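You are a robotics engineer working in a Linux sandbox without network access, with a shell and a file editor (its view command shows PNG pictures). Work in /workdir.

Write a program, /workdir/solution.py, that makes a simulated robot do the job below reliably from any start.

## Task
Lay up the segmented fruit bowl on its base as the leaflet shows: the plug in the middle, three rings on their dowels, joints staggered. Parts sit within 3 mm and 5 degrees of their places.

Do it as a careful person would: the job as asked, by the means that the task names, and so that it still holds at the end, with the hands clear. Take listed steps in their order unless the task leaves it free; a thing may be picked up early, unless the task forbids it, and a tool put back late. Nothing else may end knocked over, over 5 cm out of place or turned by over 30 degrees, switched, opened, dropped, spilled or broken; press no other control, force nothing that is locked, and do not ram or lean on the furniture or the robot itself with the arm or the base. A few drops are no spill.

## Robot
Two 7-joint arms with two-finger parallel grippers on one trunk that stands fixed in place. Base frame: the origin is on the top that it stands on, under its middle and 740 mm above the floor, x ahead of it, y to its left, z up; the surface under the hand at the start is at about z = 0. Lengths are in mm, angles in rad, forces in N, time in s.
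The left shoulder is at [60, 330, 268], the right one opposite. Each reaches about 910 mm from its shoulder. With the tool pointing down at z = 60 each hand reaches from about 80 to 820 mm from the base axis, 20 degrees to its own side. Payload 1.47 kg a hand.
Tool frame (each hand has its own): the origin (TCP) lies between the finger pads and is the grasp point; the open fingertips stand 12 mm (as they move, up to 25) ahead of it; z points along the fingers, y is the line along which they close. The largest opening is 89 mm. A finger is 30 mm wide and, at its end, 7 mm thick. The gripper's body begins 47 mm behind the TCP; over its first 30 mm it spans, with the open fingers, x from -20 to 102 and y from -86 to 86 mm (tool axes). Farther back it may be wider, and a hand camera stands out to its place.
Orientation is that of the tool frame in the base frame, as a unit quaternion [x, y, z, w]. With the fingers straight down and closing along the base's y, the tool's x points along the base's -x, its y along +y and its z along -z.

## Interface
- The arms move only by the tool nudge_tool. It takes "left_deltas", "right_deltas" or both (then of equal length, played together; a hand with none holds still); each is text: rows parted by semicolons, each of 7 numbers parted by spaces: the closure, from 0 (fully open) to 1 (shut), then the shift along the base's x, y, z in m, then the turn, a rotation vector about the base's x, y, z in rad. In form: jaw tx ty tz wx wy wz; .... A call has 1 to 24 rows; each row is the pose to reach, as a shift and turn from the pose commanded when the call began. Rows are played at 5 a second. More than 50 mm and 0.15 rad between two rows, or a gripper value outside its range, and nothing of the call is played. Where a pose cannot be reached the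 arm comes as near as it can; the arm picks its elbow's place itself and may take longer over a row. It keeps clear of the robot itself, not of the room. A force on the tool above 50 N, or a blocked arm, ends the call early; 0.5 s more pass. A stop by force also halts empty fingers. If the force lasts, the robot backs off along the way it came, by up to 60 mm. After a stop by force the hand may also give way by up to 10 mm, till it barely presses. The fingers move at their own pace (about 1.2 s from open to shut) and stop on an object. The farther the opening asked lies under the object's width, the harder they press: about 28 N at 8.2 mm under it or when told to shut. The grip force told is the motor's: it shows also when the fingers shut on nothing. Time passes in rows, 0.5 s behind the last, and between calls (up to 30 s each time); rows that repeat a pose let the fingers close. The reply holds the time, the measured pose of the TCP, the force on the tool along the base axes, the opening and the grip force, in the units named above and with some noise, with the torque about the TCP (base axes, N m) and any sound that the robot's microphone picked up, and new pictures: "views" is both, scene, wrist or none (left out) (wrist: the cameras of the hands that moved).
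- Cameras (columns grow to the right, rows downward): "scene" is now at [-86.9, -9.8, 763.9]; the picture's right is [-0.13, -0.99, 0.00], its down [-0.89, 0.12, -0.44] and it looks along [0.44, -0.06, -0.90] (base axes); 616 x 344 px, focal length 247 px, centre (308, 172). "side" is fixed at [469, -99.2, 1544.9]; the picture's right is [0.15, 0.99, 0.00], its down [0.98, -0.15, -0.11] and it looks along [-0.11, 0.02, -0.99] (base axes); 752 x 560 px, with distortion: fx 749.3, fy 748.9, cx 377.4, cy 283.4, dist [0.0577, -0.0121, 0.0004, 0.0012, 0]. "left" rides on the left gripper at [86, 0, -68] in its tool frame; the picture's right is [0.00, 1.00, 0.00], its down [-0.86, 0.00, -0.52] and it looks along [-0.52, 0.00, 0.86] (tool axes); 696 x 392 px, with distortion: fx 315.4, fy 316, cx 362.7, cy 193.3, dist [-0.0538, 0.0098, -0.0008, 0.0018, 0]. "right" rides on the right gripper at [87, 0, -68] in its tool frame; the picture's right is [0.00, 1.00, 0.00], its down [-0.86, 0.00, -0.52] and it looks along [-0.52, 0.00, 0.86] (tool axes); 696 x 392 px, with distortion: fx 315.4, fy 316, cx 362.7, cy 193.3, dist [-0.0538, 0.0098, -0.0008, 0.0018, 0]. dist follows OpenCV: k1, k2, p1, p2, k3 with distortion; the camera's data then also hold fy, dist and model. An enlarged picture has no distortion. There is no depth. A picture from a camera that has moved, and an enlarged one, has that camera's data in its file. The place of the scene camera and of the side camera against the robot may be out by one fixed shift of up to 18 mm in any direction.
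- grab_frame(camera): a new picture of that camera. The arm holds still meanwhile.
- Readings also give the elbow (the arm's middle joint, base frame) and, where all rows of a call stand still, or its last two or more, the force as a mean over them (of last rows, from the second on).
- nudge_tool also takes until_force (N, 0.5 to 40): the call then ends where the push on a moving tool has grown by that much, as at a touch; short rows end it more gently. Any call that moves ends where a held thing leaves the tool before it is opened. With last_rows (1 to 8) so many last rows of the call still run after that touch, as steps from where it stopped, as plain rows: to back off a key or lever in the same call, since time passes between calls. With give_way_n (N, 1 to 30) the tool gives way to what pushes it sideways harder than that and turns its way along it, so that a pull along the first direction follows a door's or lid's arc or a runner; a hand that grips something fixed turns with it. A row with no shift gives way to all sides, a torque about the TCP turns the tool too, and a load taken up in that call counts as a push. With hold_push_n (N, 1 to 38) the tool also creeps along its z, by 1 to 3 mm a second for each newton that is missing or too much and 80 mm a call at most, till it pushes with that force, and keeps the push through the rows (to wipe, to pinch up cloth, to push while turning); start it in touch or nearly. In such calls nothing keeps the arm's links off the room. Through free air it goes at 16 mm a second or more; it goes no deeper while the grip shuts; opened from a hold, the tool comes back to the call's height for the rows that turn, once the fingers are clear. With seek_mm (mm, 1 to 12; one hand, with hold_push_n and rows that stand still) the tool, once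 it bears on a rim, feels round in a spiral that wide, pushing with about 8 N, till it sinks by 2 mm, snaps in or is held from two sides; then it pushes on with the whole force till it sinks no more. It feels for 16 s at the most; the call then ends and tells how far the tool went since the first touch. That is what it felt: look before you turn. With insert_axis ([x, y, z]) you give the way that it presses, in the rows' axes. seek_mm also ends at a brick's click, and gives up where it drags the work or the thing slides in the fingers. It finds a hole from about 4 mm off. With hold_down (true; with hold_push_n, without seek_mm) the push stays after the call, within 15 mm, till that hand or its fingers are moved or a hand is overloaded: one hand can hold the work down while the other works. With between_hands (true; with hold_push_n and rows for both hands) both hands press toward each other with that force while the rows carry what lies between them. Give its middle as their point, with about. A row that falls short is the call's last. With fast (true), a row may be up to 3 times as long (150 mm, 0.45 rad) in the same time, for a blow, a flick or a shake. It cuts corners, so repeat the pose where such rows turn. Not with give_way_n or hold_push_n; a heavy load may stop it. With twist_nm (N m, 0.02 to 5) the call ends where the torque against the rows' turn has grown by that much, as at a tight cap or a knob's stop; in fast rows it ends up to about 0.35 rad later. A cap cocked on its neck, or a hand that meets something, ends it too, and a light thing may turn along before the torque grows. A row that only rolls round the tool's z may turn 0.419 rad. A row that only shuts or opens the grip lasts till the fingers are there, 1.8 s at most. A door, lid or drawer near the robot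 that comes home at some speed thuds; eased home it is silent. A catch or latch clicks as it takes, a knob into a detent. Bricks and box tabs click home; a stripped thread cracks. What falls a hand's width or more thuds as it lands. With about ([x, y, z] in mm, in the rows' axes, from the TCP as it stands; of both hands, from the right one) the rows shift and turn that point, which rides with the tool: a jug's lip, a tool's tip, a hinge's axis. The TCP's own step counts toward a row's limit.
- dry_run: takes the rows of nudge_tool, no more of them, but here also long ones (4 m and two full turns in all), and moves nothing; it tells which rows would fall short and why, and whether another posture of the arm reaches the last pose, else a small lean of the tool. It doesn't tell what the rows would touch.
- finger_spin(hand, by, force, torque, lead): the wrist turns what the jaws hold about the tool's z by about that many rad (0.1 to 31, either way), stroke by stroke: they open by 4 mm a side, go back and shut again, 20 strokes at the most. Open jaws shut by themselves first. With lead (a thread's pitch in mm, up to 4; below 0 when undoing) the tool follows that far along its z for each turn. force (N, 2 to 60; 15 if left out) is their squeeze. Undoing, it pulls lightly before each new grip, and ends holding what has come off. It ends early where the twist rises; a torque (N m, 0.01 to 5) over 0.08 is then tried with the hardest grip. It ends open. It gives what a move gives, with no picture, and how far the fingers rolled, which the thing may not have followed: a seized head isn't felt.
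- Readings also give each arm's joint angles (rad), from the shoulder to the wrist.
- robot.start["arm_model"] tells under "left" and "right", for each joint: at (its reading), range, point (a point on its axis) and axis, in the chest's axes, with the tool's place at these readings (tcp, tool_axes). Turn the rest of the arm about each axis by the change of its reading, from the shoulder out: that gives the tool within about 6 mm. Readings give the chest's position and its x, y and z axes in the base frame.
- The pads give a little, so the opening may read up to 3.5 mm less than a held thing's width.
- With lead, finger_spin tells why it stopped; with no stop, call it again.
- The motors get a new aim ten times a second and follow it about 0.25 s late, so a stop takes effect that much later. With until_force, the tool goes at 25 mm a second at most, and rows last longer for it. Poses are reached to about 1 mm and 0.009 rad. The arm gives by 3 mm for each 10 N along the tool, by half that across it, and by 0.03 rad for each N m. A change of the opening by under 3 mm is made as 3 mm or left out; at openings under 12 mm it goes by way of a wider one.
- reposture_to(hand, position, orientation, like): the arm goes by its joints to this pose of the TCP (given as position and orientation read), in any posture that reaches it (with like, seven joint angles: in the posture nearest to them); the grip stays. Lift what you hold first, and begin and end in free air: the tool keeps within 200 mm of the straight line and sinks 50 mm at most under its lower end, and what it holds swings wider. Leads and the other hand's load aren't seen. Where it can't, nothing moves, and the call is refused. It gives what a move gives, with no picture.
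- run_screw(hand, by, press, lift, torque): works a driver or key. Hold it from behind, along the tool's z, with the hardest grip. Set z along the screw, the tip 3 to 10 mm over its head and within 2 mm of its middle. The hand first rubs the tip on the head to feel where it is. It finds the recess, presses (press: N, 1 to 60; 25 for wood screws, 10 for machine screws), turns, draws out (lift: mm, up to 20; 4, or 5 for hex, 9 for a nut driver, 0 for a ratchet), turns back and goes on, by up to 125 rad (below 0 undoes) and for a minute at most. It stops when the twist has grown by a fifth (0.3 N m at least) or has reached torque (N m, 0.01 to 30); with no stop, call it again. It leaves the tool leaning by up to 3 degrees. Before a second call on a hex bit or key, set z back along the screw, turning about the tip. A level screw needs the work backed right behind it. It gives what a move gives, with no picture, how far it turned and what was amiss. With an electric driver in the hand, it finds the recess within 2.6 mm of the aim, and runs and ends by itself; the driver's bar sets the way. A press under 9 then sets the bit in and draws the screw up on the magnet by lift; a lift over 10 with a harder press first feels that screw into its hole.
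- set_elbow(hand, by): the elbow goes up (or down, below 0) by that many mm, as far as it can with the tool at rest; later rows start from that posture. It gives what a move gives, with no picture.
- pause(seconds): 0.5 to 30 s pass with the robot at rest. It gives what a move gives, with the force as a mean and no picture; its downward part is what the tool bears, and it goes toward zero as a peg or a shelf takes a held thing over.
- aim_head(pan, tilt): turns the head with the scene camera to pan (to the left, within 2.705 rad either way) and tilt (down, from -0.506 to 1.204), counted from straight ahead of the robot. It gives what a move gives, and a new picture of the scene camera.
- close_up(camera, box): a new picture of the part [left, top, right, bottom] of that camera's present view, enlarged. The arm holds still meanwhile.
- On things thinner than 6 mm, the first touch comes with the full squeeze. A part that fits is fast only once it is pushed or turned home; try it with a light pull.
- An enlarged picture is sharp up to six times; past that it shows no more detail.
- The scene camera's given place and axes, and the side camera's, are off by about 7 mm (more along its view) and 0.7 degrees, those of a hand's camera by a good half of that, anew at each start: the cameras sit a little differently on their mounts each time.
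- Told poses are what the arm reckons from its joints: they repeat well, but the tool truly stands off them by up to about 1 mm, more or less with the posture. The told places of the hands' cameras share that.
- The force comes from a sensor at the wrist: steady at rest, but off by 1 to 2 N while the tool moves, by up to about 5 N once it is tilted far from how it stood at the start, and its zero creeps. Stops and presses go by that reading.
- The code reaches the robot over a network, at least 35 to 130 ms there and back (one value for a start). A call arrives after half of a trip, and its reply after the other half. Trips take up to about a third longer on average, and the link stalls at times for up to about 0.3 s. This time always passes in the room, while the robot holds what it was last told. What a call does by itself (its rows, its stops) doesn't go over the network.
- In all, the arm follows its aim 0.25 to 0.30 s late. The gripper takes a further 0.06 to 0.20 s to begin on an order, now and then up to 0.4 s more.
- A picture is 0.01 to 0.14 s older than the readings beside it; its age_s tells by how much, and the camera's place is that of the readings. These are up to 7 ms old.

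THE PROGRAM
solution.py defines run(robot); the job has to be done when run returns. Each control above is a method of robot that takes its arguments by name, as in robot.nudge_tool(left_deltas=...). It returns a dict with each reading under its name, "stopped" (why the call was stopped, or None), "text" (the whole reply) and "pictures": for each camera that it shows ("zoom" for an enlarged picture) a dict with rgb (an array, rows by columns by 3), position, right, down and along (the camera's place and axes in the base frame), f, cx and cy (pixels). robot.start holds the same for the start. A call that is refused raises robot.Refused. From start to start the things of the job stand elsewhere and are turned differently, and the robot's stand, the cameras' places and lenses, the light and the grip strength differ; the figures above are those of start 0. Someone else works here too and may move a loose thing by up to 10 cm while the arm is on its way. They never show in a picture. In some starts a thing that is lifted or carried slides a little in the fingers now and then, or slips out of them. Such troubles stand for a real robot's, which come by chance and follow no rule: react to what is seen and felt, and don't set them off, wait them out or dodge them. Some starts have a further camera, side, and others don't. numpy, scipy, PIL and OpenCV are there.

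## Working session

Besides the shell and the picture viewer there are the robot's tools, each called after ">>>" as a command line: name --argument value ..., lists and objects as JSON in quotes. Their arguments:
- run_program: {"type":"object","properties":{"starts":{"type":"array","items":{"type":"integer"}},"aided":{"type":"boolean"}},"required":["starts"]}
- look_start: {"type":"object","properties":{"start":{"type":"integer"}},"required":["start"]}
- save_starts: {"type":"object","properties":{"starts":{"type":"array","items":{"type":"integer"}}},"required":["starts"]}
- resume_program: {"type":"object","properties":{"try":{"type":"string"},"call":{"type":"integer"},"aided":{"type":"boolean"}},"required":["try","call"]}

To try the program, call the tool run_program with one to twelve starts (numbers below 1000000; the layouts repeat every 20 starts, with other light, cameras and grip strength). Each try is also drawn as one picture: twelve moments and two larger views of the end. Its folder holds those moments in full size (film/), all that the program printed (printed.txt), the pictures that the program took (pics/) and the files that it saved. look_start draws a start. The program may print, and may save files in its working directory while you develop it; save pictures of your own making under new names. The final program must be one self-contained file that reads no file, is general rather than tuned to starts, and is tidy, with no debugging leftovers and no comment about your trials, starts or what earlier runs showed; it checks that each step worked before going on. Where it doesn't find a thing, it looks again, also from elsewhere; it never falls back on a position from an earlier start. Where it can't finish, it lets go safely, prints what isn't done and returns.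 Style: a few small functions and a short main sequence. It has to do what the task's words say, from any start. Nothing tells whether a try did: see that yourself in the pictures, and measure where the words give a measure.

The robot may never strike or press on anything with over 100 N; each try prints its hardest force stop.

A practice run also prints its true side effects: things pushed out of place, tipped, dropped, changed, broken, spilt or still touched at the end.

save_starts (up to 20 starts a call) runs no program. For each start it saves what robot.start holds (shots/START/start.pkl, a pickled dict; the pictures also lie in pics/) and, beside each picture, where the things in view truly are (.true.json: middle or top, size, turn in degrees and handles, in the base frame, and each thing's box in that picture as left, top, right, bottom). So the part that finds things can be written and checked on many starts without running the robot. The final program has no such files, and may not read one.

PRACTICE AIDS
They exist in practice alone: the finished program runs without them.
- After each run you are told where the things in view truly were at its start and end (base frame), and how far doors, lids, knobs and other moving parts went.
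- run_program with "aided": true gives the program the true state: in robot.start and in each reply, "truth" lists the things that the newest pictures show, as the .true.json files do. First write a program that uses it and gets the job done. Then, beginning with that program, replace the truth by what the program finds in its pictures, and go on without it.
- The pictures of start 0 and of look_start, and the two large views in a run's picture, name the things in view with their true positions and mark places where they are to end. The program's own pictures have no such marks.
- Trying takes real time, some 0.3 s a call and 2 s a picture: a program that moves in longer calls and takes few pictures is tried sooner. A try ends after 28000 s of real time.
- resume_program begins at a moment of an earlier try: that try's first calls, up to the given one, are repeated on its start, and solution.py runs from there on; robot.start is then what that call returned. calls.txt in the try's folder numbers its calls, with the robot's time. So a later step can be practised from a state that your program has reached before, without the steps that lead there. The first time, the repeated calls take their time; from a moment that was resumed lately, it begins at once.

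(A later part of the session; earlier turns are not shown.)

```bash
cd /workdir; cat work/p4_task.py
```

```text
# ---------------------------------------------------------------- the workshop

class Shop:
    """What is known of the bench, and the arms' ways over it."""

    def __init__(self, robot):
        self.robot, self.arms = robot, [Arm(robot, "left"), Arm(robot, "right")]
        self.base = Thing("base", np.eye(4))
        self.room = Room(self.base, [arm.foot for arm in self.arms])
        self.leaflet, self.laid, self.loose, self.tried = None, [], [], []
        self.trail = None  # where a part last went missing

    @property
    def bowl(self):
        return [self.base, *self.laid]

    def other(self, arm):
        return self.arms[arm is self.arms[0]]

    def obstacles(self, arm=None, but=None):
        """All that is in the way of this arm, or of either, but one loose part."""
        berths = [Berth(self.other(arm), self.other(arm).joints)] if arm else []
        return [self.room, self.leaflet, *berths, *self.bowl, *(part for part in self.loose if part is not but)]

    def seats(self, name):
        kind = KINDS[name]
        return [Thing(name, self.base.pose @ pose(z=kind.seat, yaw=kind.turn + 90 * index))
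                for index in range(kind.count)]

    def free_seats(self, name):
        return [seat for seat in self.seats(name) if all(norm(seat.middle - part.middle) > 5 for part in self.laid)]

    def missing(self):
        names = [part.name for part in self.laid + self.loose + [arm.load for arm in self.arms if arm.load]]
        return [name for name in ORDER if names.count(name) < KINDS[name].count]

    def failures(self, hand):
        """How often something was tried in vain with the hand at about this pose."""
        return sum(norm(offset(hand, other)) < 12 for other in self.tried)

    def go(self, arm, goal):
        arm.run(arm.travel(arm.course(), [goal], arm.body(), self.obstacles(arm)).legs)

    def tuck(self, arm):
        """Turn the elbow to where it has room; the hand stays."""
        obstacles = self.obstacles(arm)
        if arm.elbow_room(arm.course(), obstacles) < 40:
            with contextlib.suppress(Setback, IndexError):
                roomiest = arm.postures(arm.pose, obstacles)[0]
                arm.run(arm.swing(arm.course(), roomiest.joints, arm.body(), obstacles).legs)

    def park(self, arm):
        """Bring the arm to its own side of the bowl, high up."""
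        place = np.array([470, self.base.pose[1, 3] + arm.sign * 400, 320])
        if norm(arm.pose[:3, 3] - place) > 45:
            self.tuck(arm)
            self.go(arm, pose(*place, bearing(place - arm.foot) + 180))

    def view(self, arm, target, turn, distance):
        """A picture of the target; turn is the hand's, from pointing away from the arm's foot."""
        self.park(self.other(arm))
        above = pose(*target, bearing(target - arm.foot) + turn)
        self.go(arm, above @ pose(86 - 0.42 * distance, 0, 0.91 * distance - 68))
        return arm.look()

    def note(self, view, thorough=False):
        """Bring the loose parts up to date with a view; if thorough, look for missing ones in any pose."""
        blockers = [*self.bowl, self.leaflet, *(arm.held() for arm in self.arms if arm.load)]
        found = find_parts(view, blockers, self.loose)
        for part in [part for part in self.loose if view.shares(part, blockers)[1] > 0.15]:
            self.loose.remove(part)
            if not any(part.overlaps(other) for other in found):
                self.trail = part.middle
        self.adopt(found)
        for name in self.missing() if thorough else ():
            self.adopt(find_tumbled(view, name, blockers + self.loose))
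        for name in self.missing() if thorough else ():
            self.adopt(find_on_bowl(view, name, self.bowl))

    def adopt(self, parts):
        for part in parts:
            rivals = [old for old in self.loose if old.overlaps(part)]
            if all(part.trust > old.trust - 0.3 for old in rivals):
                self.loose = [old for old in self.loose if old not in rivals] + [part]


def locate_base(shop):
    """Find the base roughly, in the pictures at hand or else by looking round."""
    def pictures():
        yield from (shop.robot.start["pictures"][camera] for camera in ("scene", "left", "right"))
        for arm in shop.arms:
            goal = pose(*arm.foot + (280, 0, 340), 180)
            arm.reposture(goal, arm.postures(goal, [shop.base])[0].joints)
        for pan in (0, 0.4, -0.4):
            yield shop.robot.aim_head(pan=pan, tilt=1.05)["pictures"]["scene"]

    base = next(filter(None, (find_base(View(picture)) for picture in pictures())), None)
    if base is None:
        raise Stuck("the base was not found")
    shop.base.pose = base.pose
    shop.leaflet = Leaflet(pose(*base.pose[:2, 3]) @ pose(160), 1.6 * LEAFLET_WIDTH)


def calibrate_camera(shop, arm):
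    """Look at the bare base from several sides, to place both it and the hand's camera exactly."""
    sightings = []
    for turn, distance in ((60, 330), (140, 230), (220, 220), (300, 330), (260, 280), (180, 260), (100, 280)):
        with contextlib.suppress(Setback):
            view = shop.view(arm, shop.base.pose[:3, 3] + (0, 0, 50), 180 + arm.sign * (turn - 180), distance)
            base = find_base(view, FREE)
            if base and norm(base.middle - shop.base.middle) < 60:
                sightings.append((view, base))
        if len(sightings) >= 4:
            trim, where, error = calibrate(sightings)
            if error < 1.2:
                arm.trim, shop.base.pose = trim, where
                return [View(view.picture, trim, *view.fingers) for view, _ in sightings]
    raise Stuck(f"the {arm.side} camera could not be set by the base")


def locate_leaflet(shop):
    for arm, turn in itertools.product(shop.arms[::-1], (55, 180, 305)):
        with contextlib.suppress(Setback):
            view = shop.view(arm, shop.base.pose[:3, 3] + (70, 0, 0), 180 + arm.sign * (turn - 180), 440)
            leaflet = find_leaflet(view, shop.base)
            if leaflet:
                shop.leaflet = leaflet
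                return view
    raise Stuck("the leaflet was not found")


def search(shop):
    """Look over the mat, from other sides in each round, till no part is missing."""
    middle = shop.base.pose[:3, 3] * (0, 1, 0)
    targets = [middle + (x, side * y, 0) for side in (-1, 1) for x, y in ((450, 330), (150, 420), (130, 130))]
    targets.append(shop.base.middle)
    if shop.trail is not None:
        targets = [shop.trail * (1, 1, 0)] + sorted(targets, key=lambda target: norm(target - shop.trail))
    for turns, distance in (((180, 110, 250), 420), ((80, 280, 150), 330), ((280, 80, 210), 330)):
        for target in targets:
            if not shop.missing():
                return
            for arm, turn in itertools.product(sorted(shop.arms, key=lambda arm: norm(target - arm.foot)), turns):
                with contextlib.suppress(Setback):
                    shop.note(shop.view(arm, target, turn, distance), thorough=True)
                    break


def get_bearings(shop):
    """Find the base, set the hands' cameras by it, and find the leaflet and the parts."""
    locate_base(shop)
    views = [view for arm in shop.arms for view in calibrate_camera(shop, arm)]
    for view in views + [locate_leaflet(shop)]:
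        shop.note(view)


# ---------------------------------------------------------------- choosing

# where a held part waits, from its place: outward, to pass between its neighbours, and up
OUTWARD, OVER_RING, OVER_DOWELS = 3, 50, DOWEL_HEIGHT + 2.5
STANDOFF = 200  # how far a hand waits from a part that the other one holds out


def over(place, height):
    return place.pose @ pose(OUTWARD if place.kind.inner else 0, 0, height)


def pick_course(shop, arm, grasp):
    """The imagined course that takes a part off the mat. Its last legs: in, out from under the rim, up."""
    hand, obstacles = grasp.part.pose @ grasp.grip.pose, shop.obstacles(arm, grasp.part)
    course = arm.travel(arm.course(), [hand @ pose(z=HOVER), hand], hand_hull(grasp.opening), obstacles)
    lifted = arm.straight(course, shifted(hand, grasp.pull), laden(grasp.grip), obstacles, 1)
    lifted = arm.straight(lifted, shifted(lifted.pose, (0, 0, 45)), laden(grasp.grip), obstacles, 1)
    if not arm.allows(hand, any_posture=True):
        raise Setback("the robot would be in its own way")
    return lifted._replace(legs=course.legs[:-1])


def set_courses(shop, arm, course, grip, places, obstacles):
    """Those places that a held part can be brought to, each with the legs to well over it."""
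    def strain(place):
        hand = place.pose @ grip.pose
        turn = (numbers(hand)[3] - bearing(hand[:3, 3] - arm.foot)) % 360
        return abs(turn - 180) // 110 + shop.failures(hand)

    places = sorted([place for place in places if 200 < norm(place.middle - arm.foot) < 700][:40], key=strain)[:12]
    errands = [[over(place, height) @ grip.pose for height in (OVER_RING, OVER_DOWELS)] for place in places]
    for number, found in arm.travels(course._replace(legs=[]), errands, laden(grip), obstacles):
        yield places[number], found.legs[:-1]


def seat_places(shop, name):
    seats = shop.free_seats(name)
    return [slid(seat, angle) for seat in seats for angle in range(0, 360, 40)] if name == "plug" else seats


def spare_places(shop, part):
    """Roomy places on the mat, from which the part will be easy to take later; best first."""
    base, others = shop.base.pose[:3, 3], shop.obstacles(but=part) + shop.seats("large")
    middles = lattice(range(150, 600, 30), base[1] + np.arange(-480, 481, 30), (0,))
    reach = np.min([norm(middles - arm.foot, axis=1) for arm in shop.arms], 0)
    middles = middles[(reach < 560) & (norm(middles - base, axis=1) > 215)
                      & (clearance(middles[:, None] + [(0, 0, 100), (0, 0, 200)], others[:2]) > 150)]
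    shape, places = Thing(part.name, pose(-part.pivot[0])), []
    for yaw in range(0, 360, 45):
        gaps = clearance(middles[:, None] + moved(pose(yaw=yaw), shape.layer(10)), others)
        places += [(norm(middle - part.middle) / 20 - min(gap, 65), pose(*middle, yaw) @ shape.pose)
                   for middle, gap in zip(middles, gaps) if gap > 30]
    return [Thing(part.name, where) for _, where in sorted(places, key=lambda place: place[0])[:400]]


def choose(shop, parts, places, square):
    """The best arm and grasp for bringing one of the parts to one of the places, or None."""
    options = [(grasp.cost + abs(norm(part.middle - arm.foot) - 400) / 150
                + 4 * shop.failures(part.pose @ grasp.grip.pose), arm, grasp)
               for part in parts for grasp in grasps(part, shop.obstacles(but=part), shop.base.middle, square)
               for arm in shop.arms if norm(part.middle - arm.foot) < 880]
    for _, arm, grasp in sorted(options, key=lambda option: option[0]):
        with contextlib.suppress(Setback):
            course = pick_course(shop, arm, grasp)
            if any(set_courses(shop, arm, course, grasp.grip, places, shop.obstacles(arm, grasp.part))
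                   if from_top(grasp.grip) else partners(grasp.grip)):
                return arm, grasp._replace(grip=grasp.grip._replace(square=square)), course.legs
    return None


def hemmed_in(shop, part):
    """Whether the growing bowl would keep the hands from taking this part when its turn comes."""
    if part.name == "plug" or norm(part.middle - shop.base.middle) > 220:
        return False
    rings = [seat for name in ORDER[:ORDER.index(part.name) + 1] for seat in shop.seats(name)]
    return not any(grasps(part, [shop.room, shop.leaflet, shop.base, *rings], shop.base.middle, True))


def choices(shop, name):
    """What to pick up next, best first: to clear the bowl's way, to lay, or to bring within easy reach."""
    parts = [part for part in shop.loose if part.name == name]
    for part in shop.loose:
        if hemmed_in(shop, part):
            yield choose(shop, [part], spare_places(shop, part), False)
    yield choose(shop, parts, seat_places(shop, name), True)
    neighbours = [other for other in shop.loose
                  if other not in parts and any(norm(other.middle - part.middle) < 130 for part in parts)]
    for part in parts + neighbours:
        yield choose(shop, [part], spare_places(shop, part), False)
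        if part.name == "plug" and not part.flat:  # either end of it may come up
            part.pose = part.pose @ pose(z=part.kind.height, roll=180)
            yield choose(shop, [part], spare_places(shop, part), False)


def meetings(shop, giver):
    """Poses in the air, clear of the bowl where possible, for handing over the held part; with the other grip."""
    spots = lattice((330, 420), range(-240, 241, 80), (170, 250))
    spots = sorted(spots, key=lambda spot: spot[2] + abs(spot[1]) / 4 - min(norm((spot - shop.base.middle)[:2]), 230))
    middle = pose(*-giver.held().pivot)
    for grip in itertools.islice(partners(giver.load), 4):
        apart, up = (giver.load.pose[:3, 2] + sign * grip.pose[:3, 2] for sign in (-1, 1))
        level = np.eye(4)
        level[:3, :3] = [axis / norm(axis) for axis in (apart, np.cross(up, apart), up)]
        for spot, turn in itertools.product(spots, (0, 30, -30)):
            yield pose(*spot, giver.sign * (90 + turn)) @ level @ middle, grip


def meeting_courses(shop, giver, taker):
    """The taker's grip, and the legs of both arms, for the first meeting that has room."""
    fixed = shop.obstacles()
    for where, grip in meetings(shop, giver):
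        given, taken, hull = where @ giver.load.pose, where @ grip.pose, hand_hull(round(grip.width + 13))
        with contextlib.suppress(Setback):
            if taker.postures(taken, fixed):
                offer = giver.travel(giver.course(), [given], giver.body(), shop.obstacles(giver))
                giver.straight(offer, given @ pose(z=STANDOFF), hull, fixed)
                obstacles = [*fixed[:2], Berth(giver, offer.joints), *fixed[2:]]
                wait = taker.travel(taker.course(), [taken @ pose(z=STANDOFF)], hull, obstacles)
                taker.straight(wait, taken, hull, fixed)
                return grip, offer.legs, wait.legs
    raise Stuck(f"there is no room to turn a {giver.load.name} part over")


# ---------------------------------------------------------------- handling

def agree(part, other, shift):
    """Whether two sightings are of one part that lies much the same way."""
    turn = norm(offset(part.pose, other.pose)[3:])
    return part.name == other.name and norm(part.middle - other.middle) < shift and turn < 2 * shift


def look_closely(shop, arm, part):
    """The part as it lies under the hand now."""
    part.trust = -np.inf
    shop.note(arm.look())
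    shop.loose = [other for other in shop.loose if other is not part]
    for other in shop.loose:
        if agree(part, other, 10):
            return other
    raise Setback(f"a {part.name} part is not where it was")


def between_fingers(shop, arm, part):
    """Whether the part, as far as it shows, still lies where the open fingers have come down; corrects its pose."""
    view, seen = arm.look(), Thing(part.name, part.pose)
    if view.shows(part.layer(), shop.bowl).mean() < 0.3:
        return True
    if refit(view, seen, shop.bowl, (2.5, 1.5, 1)) < 0.45 or not agree(part, seen, 3.5):
        return False
    part.pose = seen.pose
    return True


def take(shop, arm, grasp, legs):
    """Go over the part, look at it again, and pick it up."""
    shop.tried.append(grasp.part.pose @ grasp.grip.pose)
    arm.grip(grasp.opening)
    arm.run(legs)
    part = look_closely(shop, arm, grasp.part)
    hand = part.pose @ grasp.grip.pose
    arm.straight(arm.course(), hand, arm.body(), shop.obstacles(arm, part), 1.5)
    if not arm.allows(hand):
        arm.barred.append(arm.pose)
        raise Setback("the robot is in its own way")
    arm.move(hand @ pose(z=HOVER - 25))
    if not (arm.feel(hand) and between_fingers(shop, arm, part) and arm.clasp(part, grasp.grip)):
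        arm.move(hand @ pose(z=HOVER))
        look_closely(shop, arm, part)
        raise Setback(f"a {part.name} part was not gripped")
    shop.loose.remove(part)
    if grasp.pull.any():
        arm.feel(shifted(arm.pose, grasp.pull + (0, 0, 0.5)))
    arm.feel(shifted(arm.pose, (0, 0, 45)), 15)


def hand_over(shop, giver):
    """Let the other hand take a part that had tumbled, from its top side."""
    taker = shop.other(giver)
    grip, offer, wait = meeting_courses(shop, giver, taker)
    giver.run(offer)
    taker.grip(grip.width + 13)
    taker.run(wait)
    taker.move(giver.held().pose @ grip.pose @ pose(z=HOVER))
    seen = fit_held(taker.look(), giver.held(), giver.pose @ pose(z=-16), [Fingers(giver.pose, giver.opening)])
    if seen.support > 0.5:
        giver.load = giver.load._replace(pose=inv(seen.pose) @ giver.pose)
    hand = giver.held().pose @ grip.pose
    taker.move(hand @ pose(z=HOVER - 25))
    if not (taker.feel(hand) and taker.clasp(giver.held(), grip._replace(square=False))):
        taker.move(hand @ pose(z=STANDOFF))
        giver.barred.append(giver.pose @ pose(z=STANDOFF))
        shop.park(taker)
        raise Setback(f"a {grip.name} part was not handed over")
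    giver.release(STANDOFF * giver.pose[:3, 2])
    shop.park(giver)


def carry(shop, arm, places):
    """Bring the held part to just over the best of the places. Gives that place, or None."""
    for place, legs in set_courses(shop, arm, arm.course(), arm.load, places, shop.obstacles(arm)):
        shop.tried.append(place.pose @ arm.load.pose)
        arm.run(legs)
        return place
    return None


def put_down(shop, arm):
    """Put the held part on a roomy place of the mat, once that is seen and felt to be free."""
    place = carry(shop, arm, spare_places(shop, arm.held()))
    if place is None:
        raise Stuck("there is no place to put a part down")
    shop.note(arm.look())
    if clearance(place.hull(), shop.obstacles()) < 15:
        raise Setback("a place on the mat is no longer free")
    if arm.feel(place.pose @ pose(z=10) @ arm.load.pose, 5, 3):
        arm.feel(place.pose @ pose(z=-2) @ arm.load.pose, 5, 1.5)
    if arm.held().hull()[:, 2].min() > 13:
        arm.move(over(place, OVER_RING) @ arm.load.pose)
        raise Setback("something lies on a place that looked free")
    place.pose = pose(*arm.held().pose[:2, 3], 0, numbers(place.pose)[3])
    shop.loose.append(place if place.kind.inner else slid(place, -numbers(place.pose)[3]))
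    arm.release()


def sight(shop, arm, seat):
    """The seat as one picture of both the held part and the bowl shows it; renews the grip's pose."""
    view = arm.look()
    held = fit_held(view, arm.held(), arm.pose @ pose(z=-16), shop.bowl[-3:])
    below = shop.bowl[-8:]
    bowl = fit(view, below, STEADY, [Thing(seat.name, held.pose)], (6, 4, 3, 2, 1.5, 1))
    if min(held.support, bowl.support) < 0.4:
        raise Setback(f"a {seat.name} part and its seat do not show well enough")
    arm.load = arm.load._replace(pose=inv(held.pose) @ arm.pose)
    return Thing(seat.name, bowl.pose @ inv(below[0].pose) @ seat.pose)


def insert(shop, arm, seat):
    """Lower the held part onto its seat. Gives how high it stands there, or None if it is not in."""
    target = sight(shop, arm, seat)
    arm.feel(over(target, OVER_DOWELS) @ arm.load.pose, 6)
    target = sight(shop, arm, seat)
    arm.feel(target.pose @ pose(z=OVER_DOWELS) @ arm.load.pose, 6)
    arm.feel(target.pose @ pose(z=-2) @ arm.load.pose, 12, 1.5)
    if seat.name == "plug":
        arm.press(15, give_way_n=2)  # lets its chamfer find the socket
    target = sight(shop, arm, seat)
    misses = moved(inv(target.pose) @ arm.held().pose, seat.mouths) - seat.mouths
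    height = misses[:, 2].mean()
    depth = DOWEL_HEIGHT if seat.kind.inner else KINDS["base"].height - seat.kind.seat
    entered = height < depth - 1.3 and np.ptp(misses[:, 2]) < 2.5 and norm(misses[:, :2], axis=1).max() < 2.2
    return height if entered else None


def press_home(arm, seat):
    """Press a part that sits tight down with the shut fingers. Gives how high it is then felt to stand."""
    spot = seat.mouths.mean(0) + (4 if seat.kind.inner else 0, 0, seat.kind.height + tip_reach(0))
    home = pose(*moved(seat.pose, spot), numbers(arm.pose)[3])
    arm.move(home @ pose(z=22))
    arm.grip(0)
    for force in (20, 29, 38, 38, 38, None):
        arm.feel(home @ pose(z=-5), 4, 2)
        height = arm.pose[2, 3] - home[2, 3]
        if height < 1.2 or force is None:
            break
        arm.press(force)
        arm.move(arm.pose @ pose(z=12))
    arm.move(home @ pose(z=55))
    return height


def seated(shop, view, seat):
    """Whether the view shows a part on this seat."""
    others = [thing for thing in shop.bowl[-8:] if thing is not seat]
    seen = fit(view, [seat], STEADY, others, (5, 3, 2, 1.5, 1))
    return seen.support > 0.55 and norm(Thing(seat.name, seen.pose).middle - seat.middle) < 4


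def confirm(shop, arm, seat):
    """See that the part stays on its seat with the hand off; if in doubt, from other sides too."""
    if seated(shop, arm.look(), seat):
        return
    for turn in (180, 110, 250):
        with contextlib.suppress(Setback):
            if seated(shop, shop.view(arm, seat.middle, turn, 230), seat):
                return
    shop.laid.remove(seat)
    raise Setback(f"a {seat.name} part did not stay on its seat")


def lay(shop, arm):
    """Put the held part on a free seat. Tells whether it went in."""
    arm.load = arm.load._replace(square=False)  # if this fails, the part is put down and gripped anew
    seat = carry(shop, arm, seat_places(shop, arm.load.name))
    for _ in range(4 if seat else 0):
        height = insert(shop, arm, seat)
        if height is not None:
            under_hand = Thing(seat.name, shifted(seat.pose, (arm.held().middle - seat.middle) * (1, 1, 0)))
            arm.release()
            shop.laid.append(seat)
            if height > 1.2 and press_home(arm, under_hand) > 3:
                raise Stuck(f"a {seat.name} part does not go all the way down")
            confirm(shop, arm, seat)
            return True
        arm.feel(shifted(arm.pose, (0, 0, seat.pose[2, 3] + 36 - arm.held().pose[2, 3])), 25)
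    return False


def advance(shop, name):
    """One step toward the next part of this kind lying on its seat."""
    for arm in shop.arms:
        if arm.load:
            if not from_top(arm.load):
                hand_over(shop, arm)
            elif not (arm.load.square and lay(shop, arm)):
                put_down(shop, arm)
            return
    search(shop)
    for arm in shop.arms:
        with contextlib.suppress(Setback):
            shop.park(arm)
    choice = next(filter(None, choices(shop, name)), None)
    if choice is None:
        shop.loose = [part for part in shop.loose if part.name != name]  # to be looked for anew
        raise Setback(f"no {name} part was found within reach")
    take(shop, *choice)


def lay_next(shop, name):
    """Lay one more part of this kind."""
    count = len(shop.laid)
    for _ in range(25):
        try:
            advance(shop, name)
        except Setback as setback:
            print(setback)
            shop.trail = min((arm.pose[:3, 3] for arm in shop.arms), key=lambda place: place[2])
        if len(shop.laid) > count:
            return
    raise Stuck(f"a {name} part could not be laid")


def withdraw(shop):
    """Put down what is still held, and take the hands away from the bowl."""
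    for arm in shop.arms:
        with contextlib.suppress(Setback, Stuck, shop.robot.Refused):
            if arm.load and from_top(arm.load):
                put_down(shop, arm)
        with contextlib.suppress(Setback):
            if arm.load:
                arm.feel(shifted(arm.pose, (0, 0, -arm.pose[2, 3])), 5)
                arm.release()
        with contextlib.suppress(Setback):
            if shop.leaflet:
                shop.park(arm)


def run(robot):
    shop = Shop(robot)
    try:
        get_bearings(shop)
        for name in ORDER:
            while shop.free_seats(name):
                lay_next(shop, name)
    except (Stuck, Setback, robot.Refused) as trouble:
        left = ", ".join(f"{len(shop.free_seats(name))} {name}" for name in ORDER)
        print(f"Not done: {trouble}. Parts still to be laid: {left}.")
    withdraw(shop)
```

```bash
cd /workdir; cat work/p3_motion.py
```

```text
# ---------------------------------------------------------------- moving

LINK_RADIUS, FULL_OPENING, HOVER = 50, 88.9, 85
BERTH = 132  # what the robot keeps free round the middle line of the other arm
TIGHT, ROOMY = 2.5, 22  # least clearance of straight moves, and of swings
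HEIGHTS, LEANS = (150, 200, 260, 340), (0, 15, 30, 45, 55)
# changes of the joints that raise the hand, draw it in, and turn the elbow to either side
BENDS = np.array([(0, -0.1, 0, -0.25, 0, 0.3, 0), (0, -0.3, 0, 0.3, 0, 0, 0),
                  (-0.5, 0, 0.5, 0, 0, 0, 0), (0.5, 0, -0.5, 0, 0, 0, 0)])
# an imagined state of an arm, and the legs that lead there: (pose, joint angles or None if straight)
Course = namedtuple("Course", "pose joints legs")
# pose: the hand's, in the part's frame; square: fit for laying the part on the bowl
Grip = namedtuple("Grip", "name pose width square cost")
# pull: the shift that gets the part out from under the bowl's rim or the bracket of the head's pole
Grasp = namedtuple("Grasp", "part grip opening pull cost")


class Linkage:
    """The geometry of one arm, for planning its ways."""

    def __init__(self, start, side):
        self.side, self.sign = side, 1 if side == "left" else -1
        model = {key: np.array(value) for key, value in start["arm_model"][side].items()}
        self.rest, self.range, self.points = model["at"], model["range"].T, model["point"]
        self.axes = model["axis"] / norm(model["axis"], axis=1, keepdims=True)
        self.screws = np.zeros((7, 4, 4))
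        self.screws[:, :3, :3] = np.cross(np.eye(3), self.axes[:, None])
        self.screws[:, :3, 3] = np.cross(self.points, self.axes)
        self.chest, self.tool = pose(*start["chest position"]), pose(*model["tcp"])
        self.chest[:3, :3], self.tool[:3, :3] = np.transpose(start["chest axes"]), model["tool_axes"].T
        self.foot = moved(self.chest, self.points[0]) * (1, 1, 0)
        self.barred = []  # poses that the robot fell short of

    def chain(self, joints):
        """The hand's pose, and each joint's place and axis, at these joint angles (or rows of them)."""
        angles = (joints - self.rest)[..., None, None]
        turns = np.eye(4) + np.sin(angles) * self.screws + (1 - np.cos(angles)) * (self.screws @ self.screws)
        frames = np.stack(list(itertools.accumulate(np.moveaxis(turns, -3, 0), np.matmul, initial=self.chest))[1:], -3)
        points, axes = ((frames[..., :3, :3] @ vectors[..., None])[..., 0] for vectors in (self.points, self.axes))
        return frames[..., 6, :, :] @ self.tool @ FLIP, points + frames[..., :3, 3], axes

    def links(self, joints):
        """Middles of balls that fill the arm from the elbow on; elbow and wrist bulge outward."""
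        points, axes = (np.moveaxis(vectors, -2, 0) for vectors in self.chain(joints)[1:])
        elbow, wrist = points[3] + 68 * self.sign * axes[3], points[5] + 50 * self.sign * axes[5]
        waist = points[5] + 0.55 * axes[4] * ((points[3] - points[5]) * axes[4]).sum(-1, keepdims=True)
        return np.stack([*points[[2, 3, 5, 6]], *np.linspace(elbow, waist, 4), *np.linspace(wrist, waist, 4)], -2)

    def solve(self, joints, goal, free=1, spare=0):
        """The nearest joint angles for a pose, as the robot would choose them; free masks the joints."""
        for _ in range(14):
            hand, points, axes = self.chain(joints)
            miss = offset(hand, goal) * (1, 1, 1, 3.5, 3.5, 3.5)
            if norm(miss) < 0.5:
                joints = (joints + np.pi) % (2 * np.pi) - np.pi
                if (np.minimum(joints - self.range[0], self.range[1] - joints) > spare).all():
                    return joints
                break
            slopes = np.hstack([np.cross(axes, hand[:3, 3] - points), 200 * axes]) * np.reshape(free, (-1, 1))
            step = slopes @ np.linalg.solve(slopes.T @ slopes + 20 * np.eye(6), miss)
            joints = joints + step / max(1, 2 * abs(step).max())
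        raise Setback("a pose is out of reach")

    def postures(self, goal, obstacles):
        """Courses that stand at the goal, with the elbow up and a little to either side; the roomiest first."""
        turn, found = np.radians(bearing(goal[:3, 3] - self.foot)) * self.axes[0, 2], []
        for swivel in (0.3, -0.3, 0.8, -0.8):
            guess = np.array([turn - swivel, 0, swivel, 1.9, 0, 1.25, 0])
            hand, _, axes = self.chain(guess)
            guess[6] = np.radians(offset(hand, goal)[3:] @ axes[6])
            with contextlib.suppress(Setback):
                found.append(Course(goal, self.solve(guess, goal, np.arange(7) != 2, np.r_[[0.08] * 6, 0.27]), []))
        return sorted(found, key=lambda course: -min(self.elbow_room(course, obstacles), 40))

    def elbow_room(self, course, obstacles):
        return clearance(self.links(course.joints), obstacles) - LINK_RADIUS

    def straight(self, course, goal, body, obstacles, margin=TIGHT):
        """The course continued straight to the goal; body (points in the hand frame) must keep clear."""
        if norm(offset(course.pose, goal)) < 1:
            return course
        joints = np.array(list(itertools.accumulate(steps(course.pose, goal), self.solve, initial=course.joints)))
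        hands = np.array([course.pose] + steps(course.pose, goal, 12))
        if (abs(np.diff(joints, axis=0)).max() > 0.6 or any(norm(offset(goal, bar)) < 25 for bar in self.barred)
                or not keeps_clear(swept(hands, body), obstacles, margin)
                or not keeps_clear(self.links(joints), obstacles, LINK_RADIUS)):
            raise Setback(f"the {self.side} arm has no clear way")
        return Course(goal, joints[-1], course.legs + [(goal, None)])

    def swing(self, course, end, body, obstacles, bend=None):
        """The course continued to these joint angles, all joints turning evenly, or with a bend halfway."""
        corners = [course.joints, end] if bend is None else [course.joints, (course.joints + end) / 2 + bend, end]
        joints = np.vstack([course.joints, *spaced(corners, (14, 14, 8, 12, 8, 8, 4))])
        if not (keeps_clear(self.links(joints), obstacles, LINK_RADIUS)
                and keeps_clear(swept(self.chain(joints)[0], body), obstacles, ROOMY, strict=True)):
            raise Setback(f"the {self.side} arm has no clear way")
        stops = np.vstack(spaced(corners, [0.85] * 6 + [0]))
        return Course(self.chain(end)[0], end, course.legs + list(zip(self.chain(stops)[0], stops)))

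    def exits(self, course, body, obstacles):
        """The course continued up to each of the heights in turn, and aside where the room is cramped."""
        asides = np.vstack([np.zeros(3), polar(45, np.arange(0, 360, 30))])
        for height in HEIGHTS:
            with contextlib.suppress(Setback):
                rise = max(0, height - course.pose[2, 3])
                course = self.straight(course, shifted(course.pose, (0, 0, rise)), body, obstacles)
            with contextlib.suppress(Setback):
                for _ in range(2):
                    hands = moved(course.pose, body) + asides[:, None]
                    gaps = np.minimum(clearance(hands, obstacles[:2]), clearance(hands, obstacles[2:3]) + 20)
                    if gaps[0] < 55:
                        course = self.straight(course, shifted(course.pose, asides[gaps.argmax()]), body, obstacles)
            yield course

    def travels(self, course, errands, body, obstacles):
        """For each errand (poses to go through straight) that can be run: its number, and the course."""
        starts = functools.cache(lambda: list(self.exits(course, body, obstacles)))
        for number, goals in enumerate(errands):
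            if clearance(np.vstack([moved(goal, body) for goal in goals]), obstacles) < TIGHT:
                continue
            for end in self.postures(goals[-1], obstacles):
                found = self.elbow_room(end, obstacles) > 0 and self.join(starts(), end, goals[0], body, obstacles)
                if found:
                    yield number, found
                    break

    def join(self, starts, end, before, body, obstacles):
        """The lowest clear course from one of the starts to the end, by way of a pose before it; or None."""
        with contextlib.suppress(Setback):
            backs = self.exits(self.straight(end, before, body, obstacles), body, obstacles)
            for start, back in zip(starts, backs):
                if clearance(np.vstack([moved(start.pose, body), moved(back.pose, body)]), obstacles) < ROOMY:
                    continue
                for bend in (None, *BENDS):
                    with contextlib.suppress(Setback):
                        across = self.swing(start, back.joints, body, obstacles, bend)
                        return end._replace(legs=across.legs + back.legs[-2::-1] + [(end.pose, None)])
        return None

    def travel(self, course, goals, body, obstacles):
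        """The course continued up, across as low as is clear, and down through the goals."""
        for _, found in self.travels(course, [goals], body, obstacles):
            return found
        raise Setback(f"the {self.side} arm has no clear way")


class Berth:
    """The room that the robot keeps free round an arm that stands at these joint angles."""

    def __init__(self, arm, joints):
        (hand, points, _), links = arm.chain(joints), arm.links(joints)
        self.line = np.vstack([np.linspace(points[0], points[2], 6), links, np.linspace(points[3], links[-1], 4),
                               np.linspace(points[6], hand[:3, 3], 4)])

    def distance(self, points):
        return cdist(points.reshape(-1, 3), self.line).min(1).reshape(points.shape[:-1]) - BERTH


class Arm(Linkage):
    """One arm with its hand and camera. load is the grip on the part that it holds, if any."""

    def __init__(self, robot, side):
        super().__init__(robot.start, side)
        self.robot, self.jaw, self.trim, self.load = robot, 0.0, np.eye(4), None
        self.read(robot.start)

    def read(self, reply):
        self.pose = pose(*reply[self.side + "_position"])
        self.pose[:3, :3] = Rotation.from_quat(reply[self.side + "_orientation"]).as_matrix() @ FLIP[:3, :3]
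        self.joints = np.array(reply[self.side + "_joint angles"])
        self.opening = reply[self.side + "_grip_width"]
        if self.load and self.opening < self.load.width - 5:
            name, self.load, self.jaw = self.load.name, None, 0.75
            raise Setback(f"a {name} part slipped out of the {self.side} hand")
        return not reply["stopped"]

    def course(self):
        return Course(self.pose, self.joints, [])

    def body(self):
        return laden(self.load) if self.load else hand_hull(round(self.opening))

    def held(self):
        return Thing(self.load.name, self.pose @ inv(self.load.pose))

    def look(self):
        picture = self.robot.grab_frame(camera=self.side)["pictures"][self.side]
        return View(picture, self.trim, Fingers(self.pose, self.opening))

    def rows(self, poses):
        ways = [offset(self.pose, goal) * np.repeat((0.001, np.pi / 180), 3) for goal in poses]
        return {self.side + "_deltas": ";".join(" ".join(f"{value:.6f}" for value in (self.jaw, *way)) for way in ways)}

    def follow(self, poses, **options):
        """Go through the poses. Tells whether nothing stopped the arm."""
        return all(self.read(self.robot.nudge_tool(**self.rows(poses[first:first + 20]), views="none", **options))
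                   for first in range(0, len(poses), 20))

    def move(self, goal):
        return self.follow(steps(self.pose, goal))

    def feel(self, goal, force=10, pace=5):
        """Go slowly and straight to the goal. Tells whether nothing was in the way."""
        return self.follow(steps(self.pose, goal, pace), until_force=force)

    def press(self, force, **options):
        """Push along the fingers with this force, then ease off."""
        self.follow([self.pose] * 8, hold_push_n=force, **options)
        self.move(self.pose @ pose(z=0.25 * force))

    def grip(self, opening):
        self.jaw = float(np.clip(1 - opening / FULL_OPENING, 0, 1))
        self.follow([self.pose] * 3)

    def clasp(self, part, grip):
        """Shut the fingers on the part. Tells whether they hold it; if not, they open again."""
        opening = self.opening
        self.grip(0)
        if -4.5 < self.opening - grip.width < 2:
            self.load = grip._replace(pose=inv(part.pose) @ self.pose)
        else:
            self.grip(opening)
        return bool(self.load)

    def release(self, retreat=(0, 0, 55)):
        self.load = None
        self.grip(self.opening + 13)
        self.move(shifted(self.pose, retreat))

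    def reposture(self, goal, joints):
        turn = Rotation.from_matrix((goal @ FLIP)[:3, :3]).as_quat()
        try:
            self.read(self.robot.reposture_to(hand=self.side, position=goal[:3, 3].tolist(),
                                              orientation=turn.tolist(), like=joints.tolist()))
        except self.robot.Refused:
            hands = [self.pose, *self.chain(*spaced([self.joints, joints], 4))[0]]
            self.follow([step for start, end in zip(hands, hands[1:]) for step in steps(start, end)])

    def run(self, legs):
        for goal, joints in legs:
            if joints is not None:
                self.reposture(goal, joints)
            elif norm(offset(self.pose, goal)) > 2.5:
                self.move(goal)
            if norm(offset(self.pose, goal)) > 6:
                self.barred.append(goal)
                raise Setback(f"the {self.side} arm was stopped on its way")

    def allows(self, goal, any_posture=False):
        """Whether the robot itself finds the way to the goal in reach and clear of its own body."""
        text = self.robot.dry_run(**self.rows(steps(self.pose, goal)[-4:]))["text"]
        return "fall short" not in text or (any_posture and "another posture" in text)


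def spaced(corners, density):
    """Joint angles from each corner to the next, about so many for each rad."""
    return [np.linspace(start, end, int((abs(end - start) * density).max()) + 2)[1:]
            for start, end in zip(corners, corners[1:])]


def keeps_clear(points, obstacles, margin, strict=False):
    """Whether moving points keep the margin from all obstacles, or else come no nearer than at first."""
    middles = points.mean(1)
    sizes = norm(points - middles[:, None], axis=2).max(1)
    for obstacle in obstacles:
        if isinstance(obstacle, Thing) and points[..., 2].min() > obstacle.middle[2] + 60 + margin:
            continue
        near = obstacle.distance(middles) < sizes + margin
        gaps = obstacle.distance(points[near]).min(1)
        if near.any() and gaps.min() < (min(margin, gaps[0] - 0.5) if near[0] and not strict else margin):
            return False
    return True


@functools.cache
def grips(name):
    """Ways to hold a part, square or leaning: across its wall from either face, by its faces, or by a dowel."""
    kind, found = KINDS[name], []

    def add(tips, lean, width, cost, square=False):
        for roll in (0, -12, 12) if width > 2 * DOWEL_RADIUS and kind.inner else (0,):
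            rise = 15 * np.sin(np.radians(lean)) + abs(roll) / 2 * np.cos(np.radians(lean))
            hand = tips @ pose(z=rise, pitch=lean, roll=roll) @ pose(z=tip_reach(width))
            slant = lean / 10 + abs(roll) / 2.5
            found.append(Grip(name, hand, width + abs(roll) / 5, square and not roll, cost + slant))

    if name == "plug":
        for turn, lean in itertools.product(range(0, 360, 20), LEANS):
            add(pose(z=3.5 if lean else 11.5, yaw=turn), lean, 2 * kind.outer, 0, lean == 0)
        return found
    width = kind.outer - np.sqrt(kind.inner ** 2 - 15 ** 2)
    for along, turn, lean in itertools.product((0, -12, 12, -24, 24, -34, 34), (-90, 90), LEANS):
        ray, cost = pose(yaw=along), abs(along) / 12
        wall = ray @ pose(kind.outer - width / 2, 0, 3.5, turn)
        add(wall, lean, width, cost, abs(along) <= 12 and lean <= 15)
        for short in (0, 5):
            add(OVERTURN @ wall @ pose(z=short), lean, width, cost + short / 2)
            for radius, pitch in ((kind.outer - 19 + short, 90), (kind.inner + 19 - short, -90)):
                faces = ray @ pose(radius, 0, kind.height / 2, 0, pitch) @ pose(yaw=turn)
                add(faces, lean, kind.height, cost + short / 2)
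    for foot, yaw, lean in itertools.product(Thing(name, None).dowels, range(0, 360, 45), (0, 30, 45)):
        add(pose(*foot + polar(-11 if lean else 0, yaw, 2.5), yaw), lean, 2 * DOWEL_RADIUS, 7)
    return found


def from_top(grip):
    """Whether a part that is held so can be put down upright."""
    return grip.pose[2, 2] > 0.5


def partners(grip):
    """The grips from the top by which the other hand can take over a part that is held so; best first."""
    def hull(one, play):
        return moved(one.pose, hand_hull(round(one.width + play)))

    slack = np.where(hand_hull(0)[:, 2] > 40, 10, 3)
    for other in sorted(filter(from_top, grips(grip.name)), key=lambda other: other.cost):
        if other.width > 2 * DOWEL_RADIUS and -0.6 < other.pose[:3, 2] @ grip.pose[:3, 2] < 0.15 and all(
                (cdist(hull(grip, play), hull(other, 13 - play)) > slack[:, None] + slack).all() for play in (0, 13)):
            yield other


def laden(grip):
    """Points on the hand and on the part that it holds, in the hand frame."""
    return np.vstack([hand_hull(round(grip.width)), Thing(grip.name, inv(grip.pose)).hull()])


def grasps(part, obstacles, centre, square):
    """The grips that have room round a lying part; centre is the bowl's."""
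    near = [thing for thing in obstacles if thing.distance(part.middle) < 260]
    outward = polar(1, bearing(min(part.middle - centre, part.middle, key=norm)))

    def way(body, *poses):
        return swept(np.array([poses[0], *(step for ends in zip(poses, poses[1:]) for step in steps(*ends, 12))]), body)

    for grip, play in itertools.product(grips(part.name), (14, 8)):
        hand, opening = part.pose @ grip.pose, round(grip.width + play)
        if (square and not grip.square) or hand[2, 2] < 0.5:
            continue
        empty, full = hand_hull(opening), laden(grip)
        if moved(hand, empty)[:, 2].min() < TIGHT:
            continue
        approach = np.vstack(way(empty, hand @ pose(z=HOVER), hand))
        gap = clearance(approach, near)
        if gap < TIGHT or clearance(approach, [part]) < 1.5:
            continue
        for pull in (0, 15, 30, 45):
            out = shifted(hand, pull * outward)
            lift = way(full, hand, out, shifted(out, (0, 0, 119)))
            if keeps_clear(lift, near, TIGHT):
                rising = clearance(np.vstack(lift[-10:]), near)
                cost = max(0, 9 - min(gap, rising)) / 2 + (14 - play) / 6 + pull / 15
                yield Grasp(part, grip, opening, pull * outward, grip.cost + cost)
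                if rising > 6:
                    break
```

```bash
cd /workdir; cat work/p1_shapes.py
```

```text
"""Lay up the segmented fruit bowl: the plug, then three staggered rings on their dowels.

Lengths are in mm and angles in degrees, except joint angles (rad). A pose is a 4 x 4 matrix in
the base frame. The "hand frame" is the tool frame turned half round its y, so that its z is up
when the fingers point down; the hand's camera then sits on its -x side.
"""
import contextlib
import functools
import itertools
from collections import namedtuple

import cv2
import numpy as np
from scipy import ndimage
from scipy.optimize import least_squares
from scipy.spatial.distance import cdist
from scipy.spatial.transform import Rotation

MAT, BIRCH, WALNUT, YEW, PAPER, UNKNOWN = range(6)
# holes and dowels: (radius, angle to either side); seat: height, and turn of the first seat
Kind = namedtuple("Kind", "wood inner outer height holes dowels seat turn count")
KINDS = {
    "base": Kind(BIRCH, 0, 75.6, 52, None, (56, 30), 0, 0, 1),
    "plug": Kind(YEW, 0, 15, 25, None, None, 42, 0, 1),
    "small": Kind(BIRCH, 45, 80, 20, (56, 30), (70, 22.5), 52, 0, 4),
    "medium": Kind(WALNUT, 60, 96, 20, (70, 22.5), (86, 22.5), 72, 45, 4),
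    "large": Kind(BIRCH, 76, 108, 20, (86, 22.5), None, 92, 0, 4),
}
ORDER = ("plug", "small", "medium", "large")
DOWEL_RADIUS, DOWEL_HEIGHT, HOLE_RADIUS, SOCKET_RADIUS, JOINT_GAP = 4, 12, 4.4, 15.2, 0.4
STAND_RADIUS, STAND_HEIGHT, PLUG_FACE = 55, 34, 13.8
PLUG_PROFILE = ((PLUG_FACE, 0), (15.05, 2.4), (15.05, 22.6), (PLUG_FACE, 25))
LEAFLET_WIDTH, LEAFLET_DEPTH, LEAFLET_HEIGHT, LEAFLET_RUN = 420, 195, 265, 140
FLIP = np.diag([-1.0, 1.0, -1.0, 1.0])
# turns a segment over in its place
OVERTURN = np.array([(1.0, 0, 0, 0), (0, -1, 0, 0), (0, 0, -1, KINDS["small"].height), (0, 0, 0, 1)])
inv = np.linalg.inv
norm = np.linalg.norm


class Stuck(Exception):
    """The job cannot go on."""


class Setback(Exception):
    """A step failed or would fail; another way may still work."""


# ---------------------------------------------------------------- geometry

def pose(x=0.0, y=0.0, z=0.0, yaw=0.0, pitch=0.0, roll=0.0):
    matrix = np.eye(4)
    matrix[:3, :3] = Rotation.from_euler("ZYX", [yaw, pitch, roll], degrees=True).as_matrix()
    matrix[:3, 3] = x, y, z
    return matrix


def numbers(matrix):
    """The six numbers that pose() takes."""
    return np.r_[matrix[:3, 3], Rotation.from_matrix(matrix[:3, :3]).as_euler("ZYX", degrees=True)]


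def twist(vector):
    """Pose from a shift and a rotation vector."""
    matrix = np.eye(4)
    matrix[:3, :3] = cv2.Rodrigues(np.radians(vector[3:6], dtype=float))[0]
    matrix[:3, 3] = vector[:3]
    return matrix


def offset(start, end):
    """Shift and rotation vector, in the base's axes, from one pose to another."""
    turn = cv2.Rodrigues(end[:3, :3] @ start[:3, :3].T)[0][:, 0]
    return np.concatenate([end[:3, 3] - start[:3, 3], np.degrees(turn)])


def shifted(matrix, shift):
    return twist(np.r_[shift, 0, 0, 0]) @ matrix


def steps(start, end, shift=35, turn=7):
    """Poses on the straight way from start to end, no farther apart than shift and turn."""
    whole = offset(start, end)
    count = int(max(norm(whole[:3]) / shift, norm(whole[3:]) / turn)) + 1
    turned = shifted(start, -start[:3, 3])
    return [shifted(twist(whole * (index + 1) / count) @ turned, start[:3, 3]) for index in range(count)]


def moved(matrix, points):
    return points @ matrix[:3, :3].T + matrix[:3, 3]


def swept(poses, points):
    """The points at each of the poses."""
    return points @ poses[:, :3, :3].transpose(0, 2, 1) + poses[:, None, :3, 3]


def polar(radius, angle, z=0.0):
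    angle = np.radians(angle)
    return np.stack(np.broadcast_arrays(radius * np.cos(angle), radius * np.sin(angle), z), -1)


def bearing(vector):
    return np.degrees(np.arctan2(vector[1], vector[0]))


def lattice(*axes):
    return np.array(list(itertools.product(*axes)), float)


def arc(centre, radius, start, end, spacing=2.5):
    """Points and tangents along a level arc."""
    count = max(5, int(np.radians(end - start) * radius / spacing))
    angles = start + (np.arange(count) + 0.5) / count * (end - start)
    return np.hstack([centre + polar(radius, angles), polar(1, angles + 90)])


def line(start, end, spacing=2.0):
    """Points and tangents along a straight edge."""
    length = norm(end - start)
    shares = np.linspace(0, 1, max(3, int(length / spacing)) + 2)[1:-1, None]
    return np.hstack([start + shares * (end - start), 0 * shares + (end - start) / length])


def dowel_outline(foot, eye):
    near, top = bearing(eye - foot), np.array([0, 0, DOWEL_HEIGHT - 1.5])
    half = np.degrees(np.arccos(min(1, DOWEL_RADIUS / norm((eye - foot)[:2])))) - 3
    return [*(line(side, side + top, 1.5) for side in foot + polar(DOWEL_RADIUS, (near - half, near + half))),
            arc(foot, DOWEL_RADIUS, near - 70, near + 70, 1.5),
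            arc(foot + top, DOWEL_RADIUS, near + 100, near + 260, 1.5)]


def plug_outline(eye):
    """The plug's silhouette and, unless it is seen end on, the near rim of its top."""
    points = np.vstack([polar(radius, np.arange(0, 360, 15), z) for radius, z in PLUG_PROFILE])
    rays = (points - eye) @ np.linalg.svd([points.mean(0) - eye])[2].T
    corners = points[cv2.convexHull(np.float32(1000 * rays[:, 1:] / rays[:, :1]), returnPoints=False)[:, 0]]
    rim = arc((0, 0, KINDS["plug"].height), PLUG_FACE, bearing(eye) - 70, bearing(eye) + 70, 1.2)
    return [*map(line, corners, np.roll(corners, 1, 0))] + [rim] * int(norm(eye[:2]) > 0.7 * abs(eye[2]))


class Thing:
    """The base, the plug or a segment. Its frame lies on its underside, on the bowl's axis."""

    def __init__(self, name, where):
        self.name, self.kind, self.pose, self.trust = name, KINDS[name], where, -np.inf
        kind, self.wood = self.kind, self.kind.wood
        self.pivot = np.array([(kind.inner + kind.outer) / 2 if kind.inner else 0, 0, kind.height / 2])
        quarters = (0, 90, 180, 270) if name == "base" else (0,)
        self.dowels = [polar(kind.dowels[0], quarter + side * kind.dowels[1], kind.height)
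                       for quarter in quarters for side in (-1, 1)] if kind.dowels else []
        # where it first meets its seat: its two holes, or its lower rim
        self.mouths = (polar(kind.holes[0], (-kind.holes[1], kind.holes[1])) if kind.holes else
                       polar(kind.outer, (0, 120, 240)))

    @property
    def middle(self):
        return moved(self.pose, self.pivot)

    @property
    def flat(self):
        """Whether it lies upright on the mat."""
        return self.pose[2, 2] > 0.9999 and abs(self.pose[2, 3]) < 0.5

    def distance(self, points):
        """Signed distance of points from the thing; it errs on the near side."""
        kind = self.kind
        x, y, z = np.moveaxis((points - self.pose[:3, 3]) @ self.pose[:3, :3], -1, 0)
        radius, y, x = np.hypot(x, y), abs(y), x if kind.inner else abs(x)
        gap = np.maximum(radius - kind.outer, abs(z - kind.height / 2) - kind.height / 2)
        if kind.inner:
            gap = np.maximum(gap, np.maximum(kind.inner - radius, (y - x) * 0.707 + JOINT_GAP))
        if self.name == "plug":
            gap = np.maximum(gap, 0.9 * (radius - PLUG_FACE) + 0.45 * (abs(z - kind.height / 2) - kind.height / 2))
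        if self.name == "base":
            gap = np.maximum(gap, np.minimum(STAND_HEIGHT - z, radius - STAND_RADIUS))
            x, y = np.maximum(x, y), np.minimum(x, y)
        if kind.dowels:
            foot = self.dowels[1]
            gap = np.minimum(gap, np.maximum(np.hypot(x - foot[0], y - foot[1]) - DOWEL_RADIUS,
                                             abs(z - foot[2]) - DOWEL_HEIGHT))
        return gap

    def edges(self, eye):
        """Points and tangents of the edges that may show from eye, in the base frame."""
        kind, eye = self.kind, moved(inv(self.pose), eye)
        top = np.array([0, 0, kind.height])
        found = [edge for foot in self.dowels for edge in dowel_outline(foot, eye)]
        if self.name == "base":
            found += [arc(top, kind.outer, 0, 360), arc(top, SOCKET_RADIUS, 0, 360)]
        elif self.name == "plug":
            found += plug_outline(eye)
        else:
            for face in (0 * top, top):
                found += [arc(face, radius, -43, 43) for radius in (kind.inner, kind.outer)]
                for side in (-1, 1):
                    back = face + polar(JOINT_GAP, -45 * side)
                    found.append(line(back + polar(kind.inner, 45 * side), back + polar(kind.outer, 45 * side)))
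                found += [arc(face + mouth, HOLE_RADIUS, 0, 360, 1.5) for mouth in self.mouths]
        found = np.vstack(found)
        return moved(self.pose, found[:, :3]), found[:, 3:] @ self.pose[:3, :3].T

    def layer(self, depth=0):
        """Points so far under its top, a little inside the rim."""
        kind = self.kind
        angles = np.linspace(-41, 41, 12) if kind.inner else np.arange(0, 360, 45)
        radii = np.linspace(kind.inner + 5, kind.outer - 5, 3)
        return moved(self.pose, polar(radii[:, None], angles, kind.height - depth).reshape(-1, 3))

    def overlaps(self, other):
        return min(self.distance(other.layer(10)).min(), other.distance(self.layer(10)).min()) < 0

    def hull(self):
        """Points on the rims of its top and underside, and on its dowels."""
        kind = self.kind
        angles = np.linspace(-45, 45, 19) if kind.inner else np.arange(0, 360, 15)
        floor = STAND_HEIGHT if self.name == "base" else 0
        rims = [polar(radius, angles, z) for radius in (kind.inner, (kind.inner + kind.outer) / 2, kind.outer)
                for z in (floor, kind.height)]
        return moved(self.pose, np.vstack(rims + [foot + [0, 0, DOWEL_HEIGHT] for foot in self.dowels]))


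class Leaflet:
    """The leaning leaflet. Its frame lies in the middle of its front edge, x to its back."""

    def __init__(self, where, width=LEAFLET_WIDTH):
        self.pose, self.width = where, width
        self.middle, self.wood = moved(where, np.array([LEAFLET_RUN / 2, 0, LEAFLET_HEIGHT / 3])), PAPER

    def distance(self, points):
        x, y, z = np.moveaxis(moved(inv(self.pose), points), -1, 0)
        face = (z * LEAFLET_RUN - x * LEAFLET_HEIGHT) / np.hypot(LEAFLET_RUN, LEAFLET_HEIGHT)
        return np.max([face, abs(y) - self.width / 2, z - LEAFLET_HEIGHT, x - LEAFLET_DEPTH], 0)

    def hull(self):
        sides = (-self.width / 2, self.width / 2)
        return moved(self.pose, np.vstack([lattice((0, LEAFLET_DEPTH), sides, (0,)),
                                           lattice((LEAFLET_RUN, LEAFLET_DEPTH), sides, (LEAFLET_HEIGHT,))]))


class Room:
    """The walls, the window sill and the next bench round the base, and the robot's columns."""

    def __init__(self, base, feet):
        self.base, self.feet = base, feet

    def distance(self, points):
        x, y, z = np.moveaxis(points - self.base.pose[:3, 3], -1, 0)
        gaps = [398 - x, y + 603, np.maximum(y + 567, 183 - z), np.max([y + 514, abs(z - 198) - 15, x - 200], 0),
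                np.maximum(630 - y, z - 270)]
        x, y, z = np.moveaxis(points, -1, 0)
        gaps += [np.maximum(np.hypot(x - foot[0], y - foot[1]) - 64, z - 335) for foot in self.feet]
        gaps += [np.hypot(x + 0.15 * (z - 110), y) - 25, np.maximum(np.hypot(x, y) - 51, z - 78),
                 np.max([abs(x) - 71, abs(y) - 29, abs(z - 93) - 21], 0)]
        return np.min(gaps, 0)


def clearance(points, obstacles):
    return np.min([obstacle.distance(points).min(-1) for obstacle in obstacles], 0)


def tip_reach(opening):
    """How far the fingertips stand ahead of the TCP: the fingers swing on 55 mm links."""
    return np.sqrt(55 ** 2 - (opening / 2 - 9) ** 2) - 29.9


def finger_thickness(height):
    return np.interp(height, (0, 10, 11, 38, 42, 73, 80, 104), (7, 7, 13.5, 13.5, 17, 48, 48, 28))


class Fingers:
    """The two fingers, as what they hide from the hand's camera."""

    def __init__(self, where, opening):
        self.pose, self.opening, self.middle = where, opening, where[:3, 3]

    def distance(self, points):
        x, y, z = np.moveaxis(moved(inv(self.pose), points), -1, 0)
        out, height = abs(y) - self.opening / 2, z + tip_reach(self.opening)
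        return np.max([abs(x) - 15.5, -out - 1, out - finger_thickness(height), -height], 0)


@functools.cache
def hand_hull(opening):
    """Points on the fingers and, with some room to spare, on the gripper and its camera."""
    heights = np.r_[0:80:5.5, 80:105:12]
    fingers = [(x * (15 if height < 67 else 7), side * (opening / 2 + out), height - tip_reach(opening))
               for height in heights for out in (0, finger_thickness(height))
               for x in (-1, -0.5, 0, 0.5, 1) for side in (-1, 1)]
    body = lattice(np.linspace(-27, 27, 4), np.linspace(-55, 55, 7), (45, 70, 95, 120, 145))
    camera = lattice((-114, -95, -76), (-16, 0, 16), (62, 82, 104))
    fittings = np.vstack([lattice((58,), (-20, 20), (82, 122)), lattice((0,), (-57, 57), (150, 175))])
    flange = np.vstack([polar(44, np.arange(0, 360, 30), z) for z in (150, 175, 200, 225)])
    return np.vstack([fingers, body, camera, fittings, flange])
```

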